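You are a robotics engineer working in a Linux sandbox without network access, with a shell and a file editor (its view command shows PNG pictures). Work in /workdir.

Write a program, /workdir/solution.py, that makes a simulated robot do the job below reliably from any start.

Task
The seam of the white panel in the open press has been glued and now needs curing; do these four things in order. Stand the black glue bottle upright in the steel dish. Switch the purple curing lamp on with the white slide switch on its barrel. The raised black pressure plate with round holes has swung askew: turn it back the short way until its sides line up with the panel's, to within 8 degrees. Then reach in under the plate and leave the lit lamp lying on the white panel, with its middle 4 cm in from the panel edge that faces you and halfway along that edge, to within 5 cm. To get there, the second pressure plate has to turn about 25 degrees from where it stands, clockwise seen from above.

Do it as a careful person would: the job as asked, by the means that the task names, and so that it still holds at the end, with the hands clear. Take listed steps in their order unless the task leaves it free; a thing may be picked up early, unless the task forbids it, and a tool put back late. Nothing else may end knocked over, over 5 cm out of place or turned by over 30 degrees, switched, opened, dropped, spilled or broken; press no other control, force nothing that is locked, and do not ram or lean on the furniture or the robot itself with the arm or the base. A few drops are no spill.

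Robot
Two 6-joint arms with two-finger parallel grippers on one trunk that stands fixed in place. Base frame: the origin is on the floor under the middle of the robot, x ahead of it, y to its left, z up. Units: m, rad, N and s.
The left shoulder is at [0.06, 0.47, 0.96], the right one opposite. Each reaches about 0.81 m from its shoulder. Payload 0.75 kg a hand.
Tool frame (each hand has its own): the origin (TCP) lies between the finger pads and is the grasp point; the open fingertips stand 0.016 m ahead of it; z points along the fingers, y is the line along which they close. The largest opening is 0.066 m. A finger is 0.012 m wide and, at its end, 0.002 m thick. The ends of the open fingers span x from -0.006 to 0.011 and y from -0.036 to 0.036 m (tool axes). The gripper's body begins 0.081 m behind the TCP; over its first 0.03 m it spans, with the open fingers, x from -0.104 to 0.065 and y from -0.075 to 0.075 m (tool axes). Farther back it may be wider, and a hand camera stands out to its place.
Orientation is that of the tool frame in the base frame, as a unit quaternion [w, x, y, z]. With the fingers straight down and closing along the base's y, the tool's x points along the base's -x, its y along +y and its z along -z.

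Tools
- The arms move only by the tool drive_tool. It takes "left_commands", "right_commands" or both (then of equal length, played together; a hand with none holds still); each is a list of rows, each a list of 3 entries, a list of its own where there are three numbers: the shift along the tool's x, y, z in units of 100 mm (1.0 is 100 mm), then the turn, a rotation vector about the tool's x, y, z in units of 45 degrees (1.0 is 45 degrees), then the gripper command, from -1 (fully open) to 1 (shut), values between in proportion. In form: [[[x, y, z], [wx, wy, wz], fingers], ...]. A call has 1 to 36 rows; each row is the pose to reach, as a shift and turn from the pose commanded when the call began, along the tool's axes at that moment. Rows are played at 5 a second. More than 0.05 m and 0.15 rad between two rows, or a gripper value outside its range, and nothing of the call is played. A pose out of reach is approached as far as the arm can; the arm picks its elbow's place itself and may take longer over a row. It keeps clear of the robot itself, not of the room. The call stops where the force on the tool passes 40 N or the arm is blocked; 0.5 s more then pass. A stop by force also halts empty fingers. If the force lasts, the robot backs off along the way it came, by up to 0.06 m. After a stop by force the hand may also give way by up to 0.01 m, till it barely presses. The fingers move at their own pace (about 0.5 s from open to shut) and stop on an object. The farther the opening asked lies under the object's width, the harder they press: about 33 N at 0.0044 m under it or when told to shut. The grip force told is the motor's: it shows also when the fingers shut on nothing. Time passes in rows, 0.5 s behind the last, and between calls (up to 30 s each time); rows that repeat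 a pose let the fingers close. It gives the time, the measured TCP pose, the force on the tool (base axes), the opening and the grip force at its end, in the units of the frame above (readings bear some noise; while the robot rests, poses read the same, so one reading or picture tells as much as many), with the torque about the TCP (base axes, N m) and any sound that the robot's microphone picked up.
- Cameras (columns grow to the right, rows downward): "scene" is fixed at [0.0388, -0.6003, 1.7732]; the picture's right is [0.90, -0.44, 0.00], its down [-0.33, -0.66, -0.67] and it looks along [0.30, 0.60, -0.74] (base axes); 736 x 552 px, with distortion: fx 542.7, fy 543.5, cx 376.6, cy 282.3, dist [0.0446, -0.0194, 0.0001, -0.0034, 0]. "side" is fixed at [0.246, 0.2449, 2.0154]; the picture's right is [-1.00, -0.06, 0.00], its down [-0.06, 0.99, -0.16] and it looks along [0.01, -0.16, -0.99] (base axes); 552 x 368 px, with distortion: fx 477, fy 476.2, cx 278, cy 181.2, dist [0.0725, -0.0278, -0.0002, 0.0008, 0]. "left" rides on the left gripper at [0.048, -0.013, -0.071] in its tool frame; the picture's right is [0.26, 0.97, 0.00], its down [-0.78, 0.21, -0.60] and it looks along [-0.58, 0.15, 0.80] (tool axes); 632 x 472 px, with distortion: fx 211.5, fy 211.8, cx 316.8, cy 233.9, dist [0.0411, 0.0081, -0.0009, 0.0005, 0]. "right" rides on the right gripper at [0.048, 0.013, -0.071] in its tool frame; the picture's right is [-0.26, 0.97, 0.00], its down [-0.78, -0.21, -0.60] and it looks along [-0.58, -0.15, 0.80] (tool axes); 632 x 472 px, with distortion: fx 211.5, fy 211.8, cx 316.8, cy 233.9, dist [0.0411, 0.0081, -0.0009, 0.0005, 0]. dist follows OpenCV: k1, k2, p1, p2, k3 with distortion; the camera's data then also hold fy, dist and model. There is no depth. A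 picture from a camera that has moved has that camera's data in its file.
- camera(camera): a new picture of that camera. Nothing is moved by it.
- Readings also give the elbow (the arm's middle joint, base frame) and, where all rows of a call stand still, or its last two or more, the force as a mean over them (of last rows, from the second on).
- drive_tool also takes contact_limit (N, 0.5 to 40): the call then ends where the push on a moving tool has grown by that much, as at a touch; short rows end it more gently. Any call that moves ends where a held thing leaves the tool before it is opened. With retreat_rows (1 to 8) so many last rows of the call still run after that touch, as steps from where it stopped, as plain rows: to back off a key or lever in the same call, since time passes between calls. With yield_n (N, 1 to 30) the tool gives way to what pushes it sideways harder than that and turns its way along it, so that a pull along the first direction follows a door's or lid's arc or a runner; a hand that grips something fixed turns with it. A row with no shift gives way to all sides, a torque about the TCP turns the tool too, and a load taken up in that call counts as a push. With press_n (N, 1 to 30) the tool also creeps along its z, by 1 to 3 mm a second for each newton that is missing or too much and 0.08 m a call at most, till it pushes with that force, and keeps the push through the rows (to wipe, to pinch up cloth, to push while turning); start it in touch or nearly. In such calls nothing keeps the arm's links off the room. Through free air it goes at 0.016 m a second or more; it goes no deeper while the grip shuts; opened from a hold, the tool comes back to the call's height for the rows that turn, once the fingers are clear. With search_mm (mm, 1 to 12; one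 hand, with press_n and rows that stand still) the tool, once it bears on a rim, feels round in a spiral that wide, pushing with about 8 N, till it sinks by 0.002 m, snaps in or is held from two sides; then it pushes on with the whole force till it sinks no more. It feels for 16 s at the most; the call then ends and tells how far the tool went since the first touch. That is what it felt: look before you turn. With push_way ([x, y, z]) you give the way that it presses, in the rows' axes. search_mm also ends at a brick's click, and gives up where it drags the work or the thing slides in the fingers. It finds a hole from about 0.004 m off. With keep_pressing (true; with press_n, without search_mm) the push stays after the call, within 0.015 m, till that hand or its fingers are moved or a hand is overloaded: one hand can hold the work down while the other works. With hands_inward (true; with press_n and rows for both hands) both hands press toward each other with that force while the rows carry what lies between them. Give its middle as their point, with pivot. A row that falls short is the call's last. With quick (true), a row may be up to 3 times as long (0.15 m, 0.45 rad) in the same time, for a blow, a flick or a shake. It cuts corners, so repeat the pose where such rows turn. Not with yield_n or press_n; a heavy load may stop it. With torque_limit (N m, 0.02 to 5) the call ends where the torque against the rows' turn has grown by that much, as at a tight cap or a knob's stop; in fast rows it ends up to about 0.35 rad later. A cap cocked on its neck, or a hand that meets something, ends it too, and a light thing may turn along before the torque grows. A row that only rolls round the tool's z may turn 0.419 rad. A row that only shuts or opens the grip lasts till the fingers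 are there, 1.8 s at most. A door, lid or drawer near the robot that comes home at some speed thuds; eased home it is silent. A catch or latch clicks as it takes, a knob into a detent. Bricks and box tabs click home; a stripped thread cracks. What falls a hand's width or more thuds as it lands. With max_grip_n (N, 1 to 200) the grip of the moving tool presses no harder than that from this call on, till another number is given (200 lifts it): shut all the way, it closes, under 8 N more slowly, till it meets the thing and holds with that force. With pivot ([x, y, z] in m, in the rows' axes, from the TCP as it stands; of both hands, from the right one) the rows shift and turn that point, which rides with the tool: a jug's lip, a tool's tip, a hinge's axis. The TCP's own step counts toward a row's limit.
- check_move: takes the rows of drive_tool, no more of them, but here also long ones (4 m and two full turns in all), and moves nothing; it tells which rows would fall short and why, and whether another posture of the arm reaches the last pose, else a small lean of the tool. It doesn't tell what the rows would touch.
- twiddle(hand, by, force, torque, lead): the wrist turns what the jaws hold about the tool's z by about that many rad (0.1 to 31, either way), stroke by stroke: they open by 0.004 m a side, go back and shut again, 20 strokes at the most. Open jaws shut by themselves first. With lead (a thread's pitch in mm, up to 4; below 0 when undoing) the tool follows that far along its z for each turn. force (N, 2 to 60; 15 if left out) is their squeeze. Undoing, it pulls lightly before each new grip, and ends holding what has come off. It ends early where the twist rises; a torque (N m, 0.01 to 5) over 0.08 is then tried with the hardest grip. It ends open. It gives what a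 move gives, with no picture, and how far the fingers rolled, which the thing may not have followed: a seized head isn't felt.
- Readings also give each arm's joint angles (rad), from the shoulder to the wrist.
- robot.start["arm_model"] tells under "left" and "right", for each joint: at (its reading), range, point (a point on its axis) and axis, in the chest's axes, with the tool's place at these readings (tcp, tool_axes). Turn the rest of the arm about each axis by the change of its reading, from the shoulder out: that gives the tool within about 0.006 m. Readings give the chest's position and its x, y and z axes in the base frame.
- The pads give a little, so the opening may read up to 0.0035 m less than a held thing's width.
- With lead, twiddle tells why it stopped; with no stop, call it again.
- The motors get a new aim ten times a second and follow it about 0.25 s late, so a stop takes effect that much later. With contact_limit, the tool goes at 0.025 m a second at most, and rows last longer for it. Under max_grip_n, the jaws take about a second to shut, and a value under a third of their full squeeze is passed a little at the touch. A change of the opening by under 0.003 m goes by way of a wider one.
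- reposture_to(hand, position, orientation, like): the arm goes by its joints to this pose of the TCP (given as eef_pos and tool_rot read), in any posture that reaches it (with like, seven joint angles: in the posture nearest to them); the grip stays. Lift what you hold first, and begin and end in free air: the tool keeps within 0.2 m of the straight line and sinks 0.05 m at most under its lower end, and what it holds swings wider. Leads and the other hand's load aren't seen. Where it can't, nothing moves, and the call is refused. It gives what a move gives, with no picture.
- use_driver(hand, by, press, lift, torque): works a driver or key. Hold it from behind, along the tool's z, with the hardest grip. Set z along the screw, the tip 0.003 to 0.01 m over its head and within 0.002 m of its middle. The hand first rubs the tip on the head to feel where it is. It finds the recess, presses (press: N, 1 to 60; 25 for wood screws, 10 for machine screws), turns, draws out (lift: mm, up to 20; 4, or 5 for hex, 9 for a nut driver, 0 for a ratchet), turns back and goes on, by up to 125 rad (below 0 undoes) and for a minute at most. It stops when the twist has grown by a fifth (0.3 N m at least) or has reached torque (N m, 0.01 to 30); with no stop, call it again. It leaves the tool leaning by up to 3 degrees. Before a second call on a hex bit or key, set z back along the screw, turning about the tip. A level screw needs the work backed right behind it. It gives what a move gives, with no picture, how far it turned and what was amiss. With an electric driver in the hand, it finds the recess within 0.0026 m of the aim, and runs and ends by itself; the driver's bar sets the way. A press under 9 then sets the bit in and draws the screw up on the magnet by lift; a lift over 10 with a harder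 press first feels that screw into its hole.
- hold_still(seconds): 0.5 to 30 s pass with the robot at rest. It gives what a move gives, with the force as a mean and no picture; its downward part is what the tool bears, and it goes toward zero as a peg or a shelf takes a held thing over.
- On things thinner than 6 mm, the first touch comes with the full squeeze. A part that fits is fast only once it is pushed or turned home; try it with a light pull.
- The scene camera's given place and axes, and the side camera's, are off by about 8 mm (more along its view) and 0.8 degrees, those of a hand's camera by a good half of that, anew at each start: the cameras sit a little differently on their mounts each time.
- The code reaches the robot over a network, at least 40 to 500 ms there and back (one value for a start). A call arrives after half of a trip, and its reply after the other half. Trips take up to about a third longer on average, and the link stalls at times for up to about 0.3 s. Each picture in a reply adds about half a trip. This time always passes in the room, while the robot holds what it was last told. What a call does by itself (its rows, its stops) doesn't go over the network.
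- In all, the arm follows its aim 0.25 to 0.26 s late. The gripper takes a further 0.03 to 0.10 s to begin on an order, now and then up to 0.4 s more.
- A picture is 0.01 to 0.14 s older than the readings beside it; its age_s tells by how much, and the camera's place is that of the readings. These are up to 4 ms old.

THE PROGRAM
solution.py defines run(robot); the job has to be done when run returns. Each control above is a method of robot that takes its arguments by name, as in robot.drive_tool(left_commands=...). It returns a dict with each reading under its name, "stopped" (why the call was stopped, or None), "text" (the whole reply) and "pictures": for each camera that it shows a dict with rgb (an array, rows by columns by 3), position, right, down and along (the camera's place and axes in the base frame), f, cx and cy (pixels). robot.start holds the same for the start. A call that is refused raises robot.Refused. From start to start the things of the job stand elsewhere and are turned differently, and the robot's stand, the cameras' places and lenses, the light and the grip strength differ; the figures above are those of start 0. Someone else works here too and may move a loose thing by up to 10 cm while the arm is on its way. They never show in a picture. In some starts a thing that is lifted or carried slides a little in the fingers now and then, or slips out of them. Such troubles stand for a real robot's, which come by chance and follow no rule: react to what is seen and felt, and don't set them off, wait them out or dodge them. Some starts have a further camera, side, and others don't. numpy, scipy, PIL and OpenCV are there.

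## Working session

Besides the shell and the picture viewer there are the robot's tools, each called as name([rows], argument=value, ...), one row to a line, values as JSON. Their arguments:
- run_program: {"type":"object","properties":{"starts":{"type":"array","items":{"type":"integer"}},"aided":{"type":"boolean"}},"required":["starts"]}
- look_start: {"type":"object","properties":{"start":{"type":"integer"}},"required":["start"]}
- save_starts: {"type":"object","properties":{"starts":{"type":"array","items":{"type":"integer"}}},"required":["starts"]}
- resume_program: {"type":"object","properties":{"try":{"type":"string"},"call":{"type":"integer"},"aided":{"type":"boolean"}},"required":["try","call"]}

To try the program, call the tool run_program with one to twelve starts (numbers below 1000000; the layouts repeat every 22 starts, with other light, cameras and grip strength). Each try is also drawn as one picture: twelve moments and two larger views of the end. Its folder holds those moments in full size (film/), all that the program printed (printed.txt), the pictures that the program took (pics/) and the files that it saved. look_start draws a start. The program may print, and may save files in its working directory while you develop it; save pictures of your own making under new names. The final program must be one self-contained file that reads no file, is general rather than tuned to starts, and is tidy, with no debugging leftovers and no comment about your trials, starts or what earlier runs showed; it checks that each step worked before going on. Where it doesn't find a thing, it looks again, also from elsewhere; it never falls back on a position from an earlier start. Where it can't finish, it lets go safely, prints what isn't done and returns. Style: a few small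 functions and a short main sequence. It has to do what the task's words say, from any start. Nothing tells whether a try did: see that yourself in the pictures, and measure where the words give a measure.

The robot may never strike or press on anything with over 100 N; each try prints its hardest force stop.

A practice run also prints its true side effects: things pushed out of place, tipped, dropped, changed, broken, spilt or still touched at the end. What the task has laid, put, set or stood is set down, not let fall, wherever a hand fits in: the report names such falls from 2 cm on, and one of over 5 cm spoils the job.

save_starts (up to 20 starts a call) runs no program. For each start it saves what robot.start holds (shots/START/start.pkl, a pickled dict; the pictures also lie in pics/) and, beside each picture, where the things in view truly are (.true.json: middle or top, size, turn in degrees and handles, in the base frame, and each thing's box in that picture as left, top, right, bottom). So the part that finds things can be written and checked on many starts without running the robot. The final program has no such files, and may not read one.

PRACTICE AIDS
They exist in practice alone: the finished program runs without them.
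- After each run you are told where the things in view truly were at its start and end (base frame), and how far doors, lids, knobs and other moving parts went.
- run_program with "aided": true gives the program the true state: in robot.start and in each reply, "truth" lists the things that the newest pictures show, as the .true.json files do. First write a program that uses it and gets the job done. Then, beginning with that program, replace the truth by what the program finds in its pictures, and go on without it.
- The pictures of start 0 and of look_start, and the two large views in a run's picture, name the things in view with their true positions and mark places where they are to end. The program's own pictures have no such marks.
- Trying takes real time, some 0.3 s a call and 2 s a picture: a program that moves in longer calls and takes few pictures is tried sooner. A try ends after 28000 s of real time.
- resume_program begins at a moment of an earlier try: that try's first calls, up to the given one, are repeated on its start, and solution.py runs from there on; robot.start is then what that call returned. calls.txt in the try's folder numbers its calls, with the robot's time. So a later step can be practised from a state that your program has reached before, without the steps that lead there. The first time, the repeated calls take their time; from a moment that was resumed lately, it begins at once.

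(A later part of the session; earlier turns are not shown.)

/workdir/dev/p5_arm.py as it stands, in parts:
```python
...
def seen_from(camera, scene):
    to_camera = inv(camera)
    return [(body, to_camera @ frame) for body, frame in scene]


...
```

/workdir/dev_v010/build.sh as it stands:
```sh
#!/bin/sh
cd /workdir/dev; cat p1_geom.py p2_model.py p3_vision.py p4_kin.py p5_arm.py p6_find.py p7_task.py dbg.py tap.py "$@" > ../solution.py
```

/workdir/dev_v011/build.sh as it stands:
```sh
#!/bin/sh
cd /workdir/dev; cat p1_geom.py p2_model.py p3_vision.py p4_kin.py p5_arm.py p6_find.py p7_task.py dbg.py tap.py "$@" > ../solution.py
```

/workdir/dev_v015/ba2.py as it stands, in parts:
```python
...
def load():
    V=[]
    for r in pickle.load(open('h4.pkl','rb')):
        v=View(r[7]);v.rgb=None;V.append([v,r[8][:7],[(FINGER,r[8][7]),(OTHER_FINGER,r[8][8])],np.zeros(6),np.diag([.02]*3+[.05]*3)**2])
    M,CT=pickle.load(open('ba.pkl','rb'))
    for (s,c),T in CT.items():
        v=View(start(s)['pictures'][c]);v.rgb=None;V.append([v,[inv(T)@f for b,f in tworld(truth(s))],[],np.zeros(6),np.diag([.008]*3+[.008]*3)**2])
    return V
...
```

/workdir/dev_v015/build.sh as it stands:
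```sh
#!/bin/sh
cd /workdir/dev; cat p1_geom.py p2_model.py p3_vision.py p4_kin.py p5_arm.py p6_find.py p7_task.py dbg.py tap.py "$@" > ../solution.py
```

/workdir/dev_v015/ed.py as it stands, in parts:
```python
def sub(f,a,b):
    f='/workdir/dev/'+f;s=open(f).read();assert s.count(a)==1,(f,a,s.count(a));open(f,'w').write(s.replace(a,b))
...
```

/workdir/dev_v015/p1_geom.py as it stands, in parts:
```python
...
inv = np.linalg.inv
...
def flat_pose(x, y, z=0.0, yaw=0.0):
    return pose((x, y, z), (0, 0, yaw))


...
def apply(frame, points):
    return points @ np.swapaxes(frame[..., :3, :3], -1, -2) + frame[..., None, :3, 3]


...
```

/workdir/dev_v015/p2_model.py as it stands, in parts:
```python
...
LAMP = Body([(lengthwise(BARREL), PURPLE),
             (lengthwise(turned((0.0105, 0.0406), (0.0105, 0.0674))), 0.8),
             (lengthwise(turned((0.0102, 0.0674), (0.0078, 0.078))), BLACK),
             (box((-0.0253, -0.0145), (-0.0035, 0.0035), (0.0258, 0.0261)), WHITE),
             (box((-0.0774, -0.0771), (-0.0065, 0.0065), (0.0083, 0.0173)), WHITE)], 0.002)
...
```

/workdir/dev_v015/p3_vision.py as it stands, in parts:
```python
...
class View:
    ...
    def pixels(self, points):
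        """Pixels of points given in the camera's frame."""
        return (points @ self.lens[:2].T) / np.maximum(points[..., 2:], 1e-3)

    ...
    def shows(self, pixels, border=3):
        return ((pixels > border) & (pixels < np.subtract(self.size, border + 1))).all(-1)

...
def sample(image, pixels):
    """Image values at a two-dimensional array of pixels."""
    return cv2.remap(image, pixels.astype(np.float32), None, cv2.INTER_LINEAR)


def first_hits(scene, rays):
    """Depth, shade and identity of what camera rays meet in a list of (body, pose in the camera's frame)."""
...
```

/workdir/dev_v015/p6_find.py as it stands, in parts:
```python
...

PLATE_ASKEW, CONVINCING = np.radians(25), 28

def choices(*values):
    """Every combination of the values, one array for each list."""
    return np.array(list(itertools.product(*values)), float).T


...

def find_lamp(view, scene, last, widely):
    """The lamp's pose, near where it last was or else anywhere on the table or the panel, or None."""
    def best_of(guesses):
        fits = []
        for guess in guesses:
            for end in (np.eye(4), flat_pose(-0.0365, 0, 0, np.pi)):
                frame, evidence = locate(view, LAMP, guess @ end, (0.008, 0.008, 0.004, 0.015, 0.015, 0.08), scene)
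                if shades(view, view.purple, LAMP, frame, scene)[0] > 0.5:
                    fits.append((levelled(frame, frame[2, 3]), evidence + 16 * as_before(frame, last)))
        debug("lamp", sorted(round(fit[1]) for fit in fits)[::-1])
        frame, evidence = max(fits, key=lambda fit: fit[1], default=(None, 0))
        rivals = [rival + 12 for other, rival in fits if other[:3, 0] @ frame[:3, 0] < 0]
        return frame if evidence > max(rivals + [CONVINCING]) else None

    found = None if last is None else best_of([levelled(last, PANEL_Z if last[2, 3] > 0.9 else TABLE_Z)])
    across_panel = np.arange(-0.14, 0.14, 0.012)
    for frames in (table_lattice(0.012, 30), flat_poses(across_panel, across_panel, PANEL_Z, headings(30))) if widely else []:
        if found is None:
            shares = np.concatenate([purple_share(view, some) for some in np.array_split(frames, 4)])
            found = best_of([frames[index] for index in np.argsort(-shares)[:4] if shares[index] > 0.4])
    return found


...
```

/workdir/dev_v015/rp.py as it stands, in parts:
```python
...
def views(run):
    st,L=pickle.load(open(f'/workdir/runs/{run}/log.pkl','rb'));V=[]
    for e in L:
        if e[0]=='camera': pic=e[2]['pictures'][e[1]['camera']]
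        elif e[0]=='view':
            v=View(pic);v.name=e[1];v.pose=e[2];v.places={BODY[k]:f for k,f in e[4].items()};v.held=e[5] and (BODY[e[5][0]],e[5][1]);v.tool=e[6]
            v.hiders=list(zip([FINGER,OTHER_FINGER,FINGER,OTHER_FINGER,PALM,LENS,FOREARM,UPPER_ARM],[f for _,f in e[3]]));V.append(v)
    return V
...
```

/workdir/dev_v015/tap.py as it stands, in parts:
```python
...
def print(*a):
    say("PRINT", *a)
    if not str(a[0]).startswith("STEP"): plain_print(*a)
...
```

```bash
cd /workdir; tail -c +20001 dev/p7_task.py; cat dev/dbg.py dev/tap.py dev/x3.py dev/t21.py dev/ed.py
```

```text
in places and abs(places[LAMP][2, 3] - PANEL_Z) < 0.012 and np.linalg.norm(places[LAMP][:2, 3] - LAMP_GOAL) < 0.035


# ---------------------------------------------------------------- setting up, recovering, the main sequence

FIXED = ("scene", "side")


def give_up_hold(arm, opening):
    """Lower whatever is between the fingers until it rests, open them, and expect the thing right below."""
    if arm.held:
        with suppress(Setback):
            if arm.opening > 0.01:
                arm.press_down(arm.tool(), 5, 0.25)
        body, frame = arm.held[0], arm.tool() @ arm.held[1]
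        over_panel = frame[2, 3] > 0.95 and abs(frame[:2, 3]).max() < PANEL_HALF + 0.02
        arm.held, arm.places[body] = None, levelled(frame, PANEL_Z if over_panel else TABLE_Z)
        arm.grip(opening)


def let_go(arm):
    """Set down what the hand still holds, at the nearest free spot of the table or else right below, and draw the hand back."""
    if arm.held:
        body, frame, spots = arm.held[0], arm.tool() @ arm.held[1], table_lattice(0.04, 8)
        grips, nearby = BOTTLE_GRIPS if body is BOTTLE else ANY_GRIPS, 0.05 * np.linalg.norm((spots - frame)[:, :2, 3], axis=1)
        try:
            arm.drive([arm.command] * 3)
            put_down(arm, grips, lambda: Goals(spots, nearby, 0.015))
        except Setback:
            give_up_hold(arm, grips.opening)
    if arm.clearance(arm.joints[None])[0] < 0.015:
        arm.grip(max(arm.fingers, 0.048) if arm.opening > 0.005 else 0)
        ways = np.array([backed(arm.tool(), 0.04), raised(arm.tool(), 0.04), flat_pose(-0.04, 0) @ arm.tool()])
        arm.glide(ways[np.argmax(arm.clearance(arm.reach(ways)))])


def find_press(arms):
    """Find the press with the fixed cameras, or else with all cameras after swinging the hands inward."""
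    robot, places = arms[0].robot, arms[0].places
    names = [name for name in FIXED if name in robot.start["pictures"]]
    for _ in range(3):
        hiders = arms[0].bodies() + arms[1].bodies()
        fits = [fit_press(View(robot.camera(camera=name)["pictures"][name]), hiders, 0.008 if name in FIXED else 0.04) for name in names]
        quality, press, askew = max(fits, key=lambda fit: fit[0])
        debug("press", quality, press[:2, 3], np.degrees(askew))
        if quality > 35:
            places.update({STAND: inv(press), PLATE: spin(2, askew)})
            return True
        names = list(robot.start["pictures"])
        for arm in arms:
            arm.follow([arm.joints - [0.2 * arm.side, 0.05, 0, 0, 0.1, 0]], 0.02)
    return False


def take_bearings(arms):
    """Find the press, and have each hand's camera find out from it where the hand truly is."""
    if PLATE not in arms[0].places and not find_press(arms):
        raise Setback("the press is not to be seen")
    for arm in arms:
        if not arm.calibrated:
            arm.park()
            observe(arm)
        if not arm.calibrated:
            scan(arm, PLATE)
    if not all(arm.calibrated for arm in arms):
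        raise Setback("a hand's camera does not recognise the press")


def carry_out(work, holds, arms):
    """Work at a step until it has gone through and is seen to hold, getting clear after each setback; says whether it does."""
    for _ in range(10):
        try:
            work(arms)
            if holds(arms[0].places):
                return True
        except Setback as setback:
            print(f"Setback: {setback}.")
            for arm in arms:
                with suppress(Setback):
                    let_go(arm)
    return False


STEPS = [("finding the press", take_bearings, lambda places: PLATE in places),
         ("standing the glue bottle in the dish", stand_bottle, bottle_stands),
         ("switching the lamp on", light_lamp, lambda places: places.lit),
         ("lining the plate up with the panel", square_plate, plate_is_square),
         ("laying the lamp on the panel", lay_lamp, lamp_lies)]


def run(robot):
    """Take the steps in their order, going back to any that is later seen to have come undone."""
    places = Places({PRESS: np.eye(4), STAND: np.eye(4)})
    arms = [Arm(robot, name, places) for name in ("left", "right")]
    arms[0].other, arms[1].other = arms[1], arms[0]
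    for name, work, holds in 2 * STEPS:
        debug("step", name)
        if not holds(places) and not carry_out(work, holds, arms):
            print("Not done:", "; ".join(step for step, _, done in STEPS if step == name or not done(places)))
            break
    for arm in arms:
        with suppress(Setback):
            if arm.calibrated:
                arm.park()

import pickle
LOG = []
NAMES = {LAMP: "lamp", BOTTLE: "bottle", DISH: "dish", PLATE: "plate"}
def say(*a):
    LOG.append(("say", " ".join(map(str, a))))
def ypr(T):
    return Rotation.from_matrix(T[:3, :3] @ TOOL_AXES[:3, :3].T).as_euler("ZYX", degrees=True).round()
def debug(kind, *a):
    if kind == "look":
        arm, view, before, found, share = a
        d = pose_vector(inv(before) @ arm.tool())
        LOG.append(("view", arm.name, view.pose, view.hiders and [(0, f) for _, f in view.hiders], {NAMES.get(b, "press" if b is PRESS else "stand"): f for b, f in arm.places.items()}, arm.held and (NAMES[arm.held[0]], arm.tool() @ arm.held[1]), arm.tool()))
        say("look", sum(e[0] == "view" for e in LOG) - 1, arm.name[0], arm.tool()[:3, 3].round(3), ypr(arm.tool()), "d", round(np.linalg.norm(d[:3]) * 1000, 1), round(np.linalg.norm(d[3:]) * 57.3, 1), round(found), round(share, 2))
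    elif kind == "settle":
        say("settle", a[2], round(a[0].miss(a[1]) * 1000, 1), (a[0].friction * 1000).round())
    elif kind == "route":
        if len(a[2]) > 2: say("route", a[1], len(a[2]))
    elif kind == "plan":
        say("plan", a[0].name, round(a[1] * 1000), a[2][:3, 3].round(3), ypr(a[2]), "to", a[3][:3, 3].round(3), round(np.degrees(yaw_of(a[3]))))
    elif kind == "seen":
        b, f, places = a
        say("  seen", NAMES[b], f[:3, 3].round(3), round(np.degrees(yaw_of(f)), 1), round(f[2, 2], 2))
    elif kind == "down":
        say("down", ((a[0].tool()[:3, 3] - a[1]) * 1000).round(1), round(a[2] * 1000))
    elif kind == "push":
        say("push", ((a[0].tool() - a[1])[:3, 3] * 1000).round(1))
    elif kind == "step":
        say("PRINT STEP", a[0])
    elif kind == "grip":
        say("grip", a[0].opening)
    elif kind == "plate":
        say("    plate", round(a[0]), round(np.degrees(yaw_of(a[1])), 1))
    elif kind in ("bottle", "lamp", "dish"):
        say("    " + kind, *[np.round(v, 2).tolist() for v in a])
    else:
        say(kind, *[np.round(v, 1 if kind == "hand" else 2).tolist() for v in a])
class Tap:
    def __init__(self, robot):
        self.robot, self.start, self.truth = robot, robot.start, robot.start.get("truth")
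        self.Refused = robot.Refused
    def __getattr__(self, name):
        def call(**k):
            r = getattr(self.robot, name)(**k)
            LOG.append((name, k, r))
            if r.get("truth"): self.truth = r["truth"]
            if r.get("stopped"): say("STOPPED", r["text"][:400])
            return r
        return call
def named(things):
    o = {}
    for t in things:
        for k, n in dict(bottle='glue bottle', dish='dish', lamp='curing lamp', plate='pressure plate', panel='cover panel', switch='lamp switch').items():
            if t['name'].endswith(n): o[k] = t
    return o
def true_places(things):
    tr = named(things); base = inv(flat_pose(*tr['panel']['centre'][:2]))
    places = {PRESS: np.eye(4), STAND: base, PLATE: flat_pose(0, 0, 0, np.radians(tr['plate']['now']))}
    for k, b in (('bottle', BOTTLE), ('dish', DISH), ('lamp', LAMP)):
        if k in tr: places[b] = base @ flat_pose(*tr[k]['centre'][:2], .8, np.radians(tr[k]['yaw']))
    return places

plain_run, plain_print = run, print
def print(*a):
    say("PRINT", *a)
    if not str(a[0]).startswith("STEP"): plain_print(*a)
def run(robot):
    try:
        plain_run(Tap(robot))
    finally:
        pickle.dump((robot.start, LOG), open("log.pkl", "wb"))
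        open("say.txt", "w").write("\n".join(e[1] for e in LOG if e[0] == "say"))

# fault injection: the lamp leaves the fingers in each of its first carries
STEPS[:] = [STEPS[0], STEPS[3], STEPS[4]]
plain_follow, DROP, RND = Arm.follow, [7], np.random.default_rng(5)
def follow(self, path, pace):
    if self.held and self.held[0] is LAMP and DROP[0] and len(path) > 12:
        DROP[0] -= 1
        plain_follow(self, path[:int(RND.uniform(0.15, 0.7) * len(path))], 0.015)
        f = self.tool() @ self.held[1]
        self.grip(0.0275); self.drive([self.command] * 4); self.grip(0)
        t = named(self.robot.camera(camera="scene").get("truth") or [])
        t.update(named(self.robot.camera(camera=self.name).get("truth") or []))
        print("DROP", f[:3, 3].round(2), Rotation.from_matrix(f[:3, :3]).as_euler("ZYX", degrees=True).round()[1:], [np.round(t[k]["centre"], 3).tolist() for k in ("lamp", "switch") if k in t])
        raise Setback("injected")
    plain_follow(self, path, pace)
Arm.follow = follow
from rp import *
ims=[]
for a in sys.argv[1:]:
    run,idx=a.split(':');V=views(run)
    for i in map(int,idx.split(',')):
        v=V[i];sc=[it for it in v.places.items() if it[0] is not LAMP]+v.hiders
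        f=find_lamp(v,sc,v.places.get(LAMP),True)
        if f is None: continue
        P=apply(inv(v.pose)@f,np.array([0,0,.013]));c=v.pixels(P)[0];r=max(30,.085*v.lens[0,0]/P[0,2])
        M=np.array([[150/r,0,150-c[0]*150/r],[0,150/r,150-c[1]*150/r]])
        im=cv2.warpAffine((255*np.clip(v.rgb/1.1,0,1)**.55).astype(np.uint8),M,(300,300),flags=cv2.INTER_CUBIC)
        m=cv2.warpAffine(v.purple,M,(300,300));cs,_=cv2.findContours((m>.5).astype(np.uint8),cv2.RETR_LIST,cv2.CHAIN_APPROX_NONE);cv2.drawContours(im,cs,-1,(0,255,0),1)
        cv2.putText(im,f'{run[9:]}:{i}',(40,14),0,.5,(255,0,0));ims.append(im)
mont(ims,'/workdir/m0.png',5,300,1)
def sub(f,a,b):
    f='/workdir/dev/'+f;s=open(f).read();assert s.count(a)==1,(f,a,s.count(a));open(f,'w').write(s.replace(a,b))
def between(f,a,b,new):
    f='/workdir/dev/'+f;s=open(f).read();assert s.count(a)==1,(f,a,s.count(a));i=s.index(a);j=s.index(b,i+1) if b else len(s);open(f,'w').write(s[:i]+new+s[j:])
```

```bash
cd /workdir/dev; export OMP_NUM_THREADS=1 OPENBLAS_NUM_THREADS=1; cat rp.py; ./build.sh; timeout 550 python3 t21.py 016_start8:27,28,29,30,31 016_start15:15,16,17,20,21 016_start4:37,38,39,44,58
```

```text
# rp.py RUN i j k ... : overlay of the program's belief on its hand views
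from mock import *
import pickle
from mont import mont
g=load('p6_find.py','dbg.py');globals().update(g)
BODY=dict(press=PRESS,stand=STAND,plate=PLATE,lamp=LAMP,bottle=BOTTLE,dish=DISH)
def views(run):
    st,L=pickle.load(open(f'/workdir/runs/{run}/log.pkl','rb'));V=[]
    for e in L:
        if e[0]=='camera': pic=e[2]['pictures'][e[1]['camera']]
        elif e[0]=='view':
            v=View(pic);v.name=e[1];v.pose=e[2];v.places={BODY[k]:f for k,f in e[4].items()};v.held=e[5] and (BODY[e[5][0]],e[5][1]);v.tool=e[6]
            v.hiders=list(zip([FINGER,OTHER_FINGER,FINGER,OTHER_FINGER,PALM,LENS,FOREARM,UPPER_ARM],[f for _,f in e[3]]));V.append(v)
    return V
def wire(v,scene,sc=2,gam=.55):
    im=cv2.resize((255*np.clip(v.rgb/1.1,0,1)**gam).astype(np.uint8),None,fx=sc,fy=sc,interpolation=cv2.INTER_CUBIC)
    for b,f in scene:
        P=apply(inv(v.pose)@f,b.points);k=P[:,2]>.02
        if b is PRESS: k&=~np.isnan(b.shades[b.part])
        for u,i in zip((v.pixels(P[k])+.5)*sc-.5,b.part[k]):
            if abs(u).max()<5000: cv2.circle(im,(int(u[0]),int(u[1])),1,[(255,0,0),(0,255,0),(0,160,255),(255,255,0),(255,0,255)][i%5],-1)
    return im
if __name__=='__main__':
    V=views(sys.argv[1]);I=[int(a) for a in sys.argv[2:]]
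    mont([wire(V[i],list(V[i].places.items())+V[i].hiders[:2]+([V[i].held] if V[i].held else [])) for i in I],'/workdir/m0.png',2 if len(I)<=4 else 3,800 if len(I)<=4 else 600,1)
```

View /workdir/m0.png

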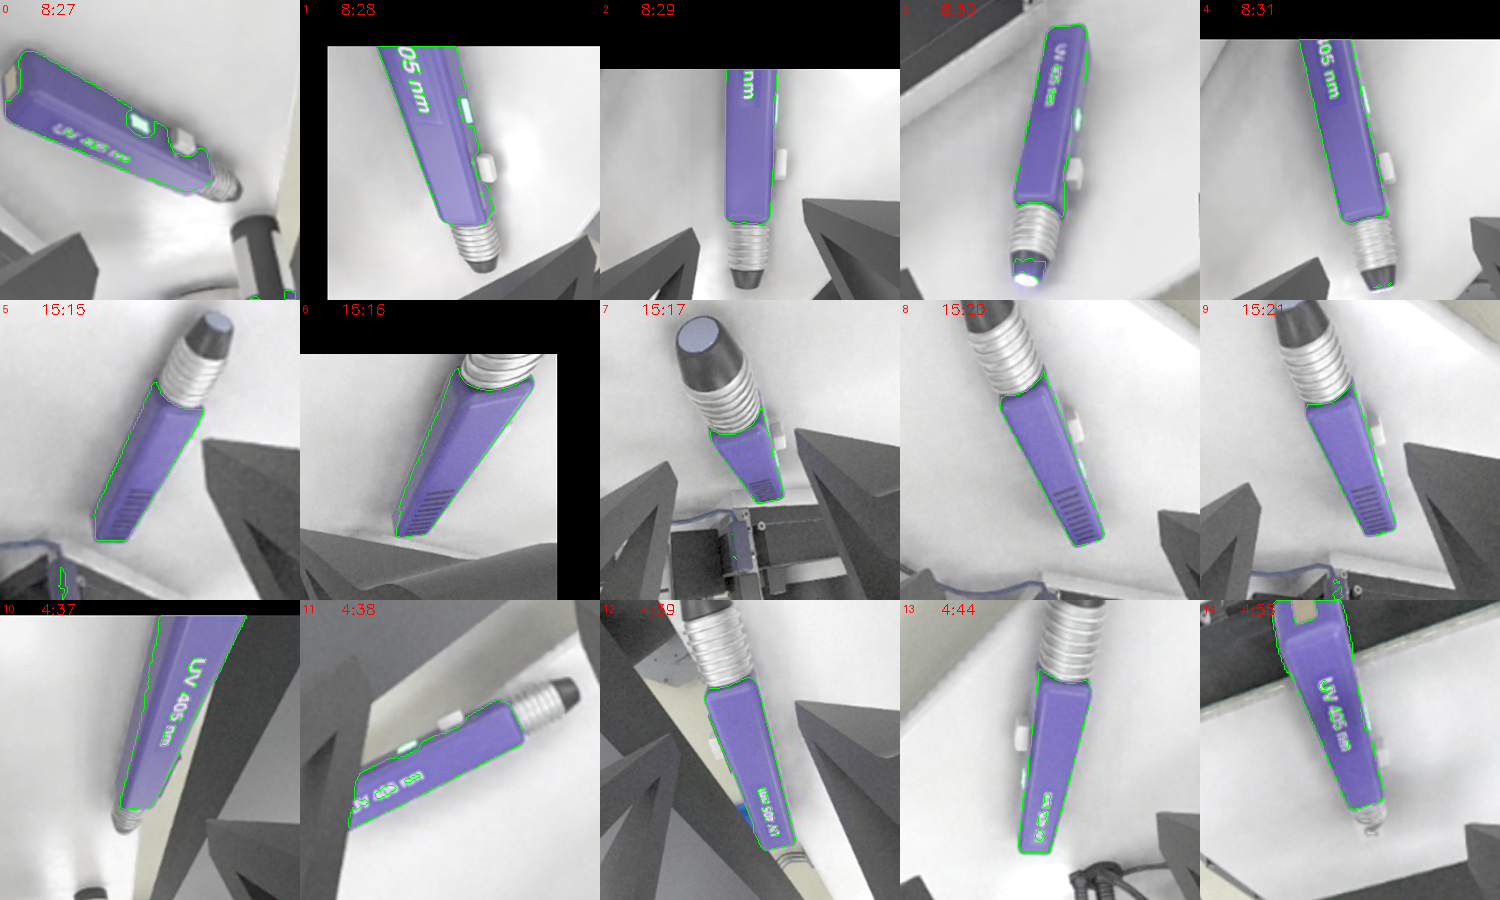

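```bash
cd /workdir/dev; export OMP_NUM_THREADS=1 OPENBLAS_NUM_THREADS=1; cat t20.py; ls ../runs | tr '\n' ' '
cat > t22.py <<'E'
# top-face marks of the lamp in logged views
from rp import *
import glob,re
def lampviews(run):
    st,L=pickle.load(open(f'/workdir/runs/{run}/log.pkl','rb'));out=[];i=-1
    for e in L:
        if e[0]=='view': i+=1
        elif e[0]=='say' and e[1].startswith('  seen lamp'):
            n=[float(x) for x in re.findall(r'-?\d+\.?\d*(?:e-?\d+)?',e[1])];out.append((i,flat_pose(*n[:3],np.radians(n[3]))))
    return out
def top(view,lamp,scene):
    x,y=np.meshgrid(np.arange(-.075,.04,.001),np.arange(-.012,.0121,.001))
    P=apply(inv(view.pose)@lamp,np.c_[x.ravel(),y.ravel(),0*x.ravel()+.026]);px=view.pixels(P)
    vis=(first_hits(seen_from(view.pose,scene),P)[0]>.98)&view.shows(px)
    w=1-sample(view.purple,px[None])[0]
    eye=(inv(lamp)@view.pose)[:3,3]-[-.02,0,.026]
    return np.where(vis,w,np.nan).reshape(x.shape),eye
if __name__=='__main__':
    R=[]
    for d in sorted(glob.glob('/workdir/runs/01[1-6]_start*')):
        run=d.split('/')[-1]
        try: V=views(run)
        except Exception as ex: print(run,ex);continue
        for i,f in lampviews(run):
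            v=V[i];sc=[it for it in v.places.items() if it[0] is not LAMP]+v.hiders
            R.append((run,i,*top(v,f,sc)))
    pickle.dump(R,open('tops.pkl','wb'));print(len(R))
E
timeout 570 python3 t22.py
```

```text
# switch_slide over all logged views in which the lamp was seen
from rp import *
import glob,re
for d in sorted(glob.glob('/workdir/runs/01[15]*'))[int(sys.argv[1])::2]:
    run=d.split('/')[-1];V=views(run);n=-1;out=[];on=False
    for l in open(d+'/say.txt'):
        if l.startswith('look'): n=int(l.split()[1])
        if 'lining' in l: out.append('|')
        if l.startswith('  seen lamp'):
            v=V[n];sc=[it for it in v.places.items() if it[0] is not LAMP]+v.hiders
            f=find_lamp(v,sc,v.places.get(LAMP),True)
            if f is not None:
                s=switch_slide(v,f,sc)
                if s==s: out.append(f'{n}:{s:.2f}')
    print(run,' '.join(out),flush=True)
003_start0 004_start0 004_start2 004_start9 005_start2 006_start2 007_start0 008_start0 008_start19 009_start0 009_start19 010_start1 010_start2 010_start3 010_start4 010_start5 010_start6 011_start10 011_start11 011_start12 011_start7 011_start8 011_start9 012_start0 012_start10 012_start2 012_start5 013_start0 013_start10 013_start5 014_start0 014_start10 014_start3 014_start5 015_start13 015_start14 015_start15 015_start16 015_start17 015_start18 015_start20 015_start21 016_start15 016_start4 016_start8 344
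```

```bash
cd /workdir/dev; cat > t23.py <<'E'
import pickle,numpy as np,cv2
R=pickle.load(open('tops.pkl','rb'))
x,y=np.meshgrid(np.arange(-.075,.04,.001),np.arange(-.012,.0121,.001))
def sh(w,x0,x1,h=.006):
    k=(x>x0)&(x<x1)&(abs(y)<h);v=w[k];return np.nanmean(v) if np.isfinite(v).mean()>.8 else np.nan
side=lambda run,i:(run=='016_start8' and i>=27) or (run=='016_start15' and i in (15,16,17,20,21,22,25,26,27,32,33,34,37,38,39,44)) or (run=='016_start4' and i in(37,38,39,44,45,46,50,51,52,58))
rows=[(run,i,side(run,i),sh(w,-.027,-.013),sh(w,.001,.023),sh(w,-.066,-.032),np.degrees(np.arcsin(e[2]/np.linalg.norm(e))),np.linalg.norm(e)) for run,i,w,e in R]
for s in (True,False):
    print('side' if s else 'upright')
    rr=[r for r in rows if r[2]==s]
    if not s: print(len(rr));rr=sorted(rr,key=lambda r:np.nan_to_num(np.fmin(r[3],r[4]),nan=9))[:28]
    for r in rr: print(r[0],r[1],*np.round(r[3:],2))
E
python3 t23.py
```

```text
side
016_start15 15 0.0 0.0 0.0 36.69 0.31
016_start15 16 0.0 0.0 0.0 33.07 0.21
016_start15 17 0.0 0.0 0.0 19.77 0.17
016_start15 20 0.0 0.0 0.0 46.6 0.22
016_start15 21 0.0 0.0 0.0 39.55 0.19
016_start15 22 0.0 0.0 0.0 31.44 0.18
016_start15 25 0.0 0.0 0.0 47.29 0.21
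016_start15 26 0.06 0.0 0.1 67.64 0.15
016_start15 27 0.14 0.0 nan 70.62 0.13
016_start15 32 0.0 0.0 0.0 34.51 0.2
016_start15 33 0.0 0.0 0.0 28.69 0.17
016_start15 34 0.0 0.0 0.0 11.01 0.16
016_start15 37 0.0 0.0 0.03 39.89 0.19
016_start15 38 0.0 0.0 0.0 26.39 0.17
016_start15 39 0.0 0.0 0.0 12.95 0.16
016_start15 44 0.0 0.0 0.0 39.64 0.22
016_start4 37 0.22 0.0 0.24 39.72 0.18
016_start4 38 0.07 0.0 nan 68.81 0.24
016_start4 39 0.19 0.0 0.19 48.11 0.14
016_start4 44 0.14 0.0 0.2 48.08 0.22
016_start4 45 0.19 nan 0.2 63.69 0.14
016_start4 46 0.19 0.0 0.23 73.12 0.12
016_start4 50 0.11 0.0 0.24 44.23 0.24
016_start4 51 0.21 0.0 0.26 40.24 0.17
016_start4 52 1.0 1.0 1.0 13.1 0.17
016_start4 58 0.11 0.0 0.15 40.57 0.22
016_start8 27 0.14 0.0 0.1 34.56 0.25
016_start8 28 0.19 0.0 nan 65.19 0.18
016_start8 29 0.15 0.0 nan 59.94 0.13
016_start8 30 0.08 0.0 0.06 41.75 0.26
016_start8 31 0.11 0.0 nan 58.56 0.19
016_start8 32 0.14 0.0 nan 60.35 0.14
016_start8 33 0.06 0.0 0.07 44.27 0.26
016_start8 34 0.15 0.0 0.21 61.45 0.17
016_start8 35 0.14 0.0 nan 60.39 0.13
016_start8 36 0.01 0.0 0.06 44.69 0.26
016_start8 37 0.14 0.0 0.2 61.02 0.17
016_start8 38 0.15 0.0 nan 59.51 0.13
016_start8 39 0.03 0.0 0.07 43.99 0.26
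016_start8 40 0.15 0.0 nan 56.58 0.16
016_start8 41 0.14 0.0 nan 62.0 0.14
upright
303
015_start14 29 0.89 0.41 0.0 39.09 0.28
015_start13 26 0.75 0.41 0.0 15.43 0.16
011_start8 45 0.7 0.43 0.0 38.65 0.28
011_start8 29 0.63 0.43 0.0 42.55 0.14
015_start20 27 0.82 0.43 0.0 39.27 0.22
015_start17 4 0.95 0.43 nan 15.06 0.28
015_start18 27 0.84 0.43 0.0 40.46 0.23
015_start13 32 0.84 0.45 0.0 39.28 0.22
015_start15 33 0.93 0.46 0.0 39.18 0.28
011_start12 30 0.85 0.47 0.0 39.8 0.22
011_start10 30 0.96 0.49 0.0 39.16 0.28
011_start7 31 0.87 0.49 0.0 39.46 0.22
011_start11 28 0.86 0.49 0.0 38.83 0.22
015_start15 27 0.62 0.49 0.0 37.07 0.19
015_start17 30 0.85 0.49 0.0 39.39 0.28
013_start10 11 0.78 0.5 0.0 25.26 0.42
011_start9 32 0.84 0.5 0.0 39.28 0.23
015_start21 29 0.86 0.5 0.0 40.98 0.23
015_start14 24 0.73 0.51 0.0 12.65 0.17
015_start21 18 0.76 0.51 0.0 51.63 0.29
015_start15 28 0.79 0.51 0.0 14.06 0.16
015_start17 2 0.97 0.52 0.02 35.7 0.47
011_start7 18 0.78 0.52 0.0 47.25 0.23
015_start16 31 0.89 0.52 0.0 38.6 0.28
013_start5 1 0.86 0.52 nan 49.42 0.51
015_start21 23 0.79 0.52 0.0 46.93 0.23
015_start16 10 1.0 0.53 0.44 18.97 0.52
015_start17 24 0.68 0.53 0.0 54.6 0.28
```

```bash
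cd /workdir/dev; export OMP_NUM_THREADS=1 OPENBLAS_NUM_THREADS=1; cat > e1.py <<'E'
from ed import *
sub('p6_find.py','def find_lamp(', '''def lamp_roll(view, lamp, scene):
    """The quarter turns about its length that bring the lamp's switch to the top; None if the view does not tell.

    A top face without the switch is either the side with the bright lettering or the one with the dark vents.
    """
    face = choices(np.arange(-0.066, 0.023, 0.001), np.arange(-0.005, 0.006, 0.001), [0.026]).T
    points, switch, rear = apply(inv(view.pose) @ lamp, face), face[:, 0] > 0, face[:, 0] < -0.015
    pixels = view.pixels(points)
    shown = (first_hits(seen_from(view.pose, scene), points)[0] > 0.98) & view.shows(pixels)
    purple, grey = (sample(image, pixels[None])[0] for image in (view.purple, view.grey))
    if not shown[switch].all() or shown[rear].mean() < 0.5 or purple[rear & shown].mean() < 0.6:
        return None
    if purple[switch].mean() < 0.85:
        return 0
    return 1 if np.ptp(np.percentile(grey[rear & shown], [50, 92])) > LETTERING else -1


def find_lamp(''')
sub('p6_find.py','PLATE_ASKEW, CONVINCING = np.radians(25), 28','PLATE_ASKEW, CONVINCING, LETTERING = np.radians(25), 28, 0.05')
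E
python3 e1.py; cat > t24.py <<'E'
from t22 import *
side=lambda run,i:(run=='016_start8' and i>=27) or (run=='016_start15' and i in (15,16,17,20,21,22,25,26,27,32,33,34,37,38,39,44)) or (run=='016_start4' and i in(37,38,39,44,45,46,50,51,52,58))
from collections import Counter
C=Counter()
for d in sorted(glob.glob('/workdir/runs/01[1-6]_start*')):
    run=d.split('/')[-1];V=views(run)
    for i,f in lampviews(run):
        v=V[i];sc=[it for it in v.places.items() if it[0] is not LAMP]+v.hiders
        r=lamp_roll(v,f,sc);C[side(run,i),r]+=1
        if side(run,i) or r:
            face = choices(np.arange(-0.066, -0.015, 0.001), np.arange(-0.005, 0.006, 0.001), [0.026]).T
            P=apply(inv(v.pose)@f,face);px=v.pixels(P);k=(first_hits(seen_from(v.pose, sc), P)[0] > 0.98) & v.shows(px)
            g=sample(v.grey,px[None])[0][k]
            print(run,i,r,round(k.mean(),2),np.diff(np.percentile(g,[8,50,92])).round(3) if k.any() else '')
print(C)
E
timeout 570 python3 t24.py
```

```text
016_start15 15 -1 1.0 [0.022 0.045]
016_start15 16 1 1.0 [0.033 0.051]
016_start15 17 -1 1.0 [0.02  0.021]
016_start15 20 1 1.0 [0.039 0.063]
016_start15 21 1 1.0 [0.033 0.051]
016_start15 22 -1 1.0 [0.041 0.044]
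016_start15 25 -1 1.0 [0.034 0.047]
016_start15 26 1 1.0 [0.123 0.053]
016_start15 27 None 0.42 [0.208 0.017]
016_start15 32 1 1.0 [0.101 0.054]
016_start15 33 -1 1.0 [0.086 0.049]
016_start15 34 -1 1.0 [0.027 0.034]
016_start15 37 1 1.0 [0.112 0.059]
016_start15 38 1 1.0 [0.077 0.057]
016_start15 39 -1 1.0 [0.023 0.03 ]
016_start15 44 1 1.0 [0.086 0.092]
016_start4 37 1 1.0 [0.018 0.208]
016_start4 38 1 0.86 [0.069 0.184]
016_start4 39 1 1.0 [0.042 0.21 ]
016_start4 44 1 1.0 [0.079 0.153]
016_start4 45 None 1.0 [0.03  0.268]
016_start4 46 1 1.0 [0.062 0.263]
016_start4 50 1 1.0 [0.092 0.14 ]
016_start4 51 1 1.0 [0.038 0.179]
016_start4 52 None 1.0 [0.123 0.031]
016_start4 58 1 1.0 [0.098 0.178]
016_start8 27 1 1.0 [0.092 0.124]
016_start8 28 None 0.5 [0.047 0.243]
016_start8 29 None 0.29 [0.041 0.258]
016_start8 30 1 1.0 [0.055 0.167]
016_start8 31 1 0.6 [0.04  0.247]
016_start8 32 None 0.43 [0.024 0.271]
016_start8 33 1 1.0 [0.062 0.165]
016_start8 34 1 1.0 [0.037 0.238]
016_start8 35 None 0.41 [0.013 0.296]
016_start8 36 1 1.0 [0.065 0.159]
016_start8 37 1 1.0 [0.031 0.24 ]
016_start8 38 None 0.37 [0.014 0.292]
016_start8 39 1 1.0 [0.063 0.167]
016_start8 40 1 0.82 [0.027 0.252]
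016_start8 41 None 0.48 [0.013 0.285]
Counter({(False, 0): 214, (False, None): 89, (True, 1): 25, (True, None): 9, (True, -1): 7})
```

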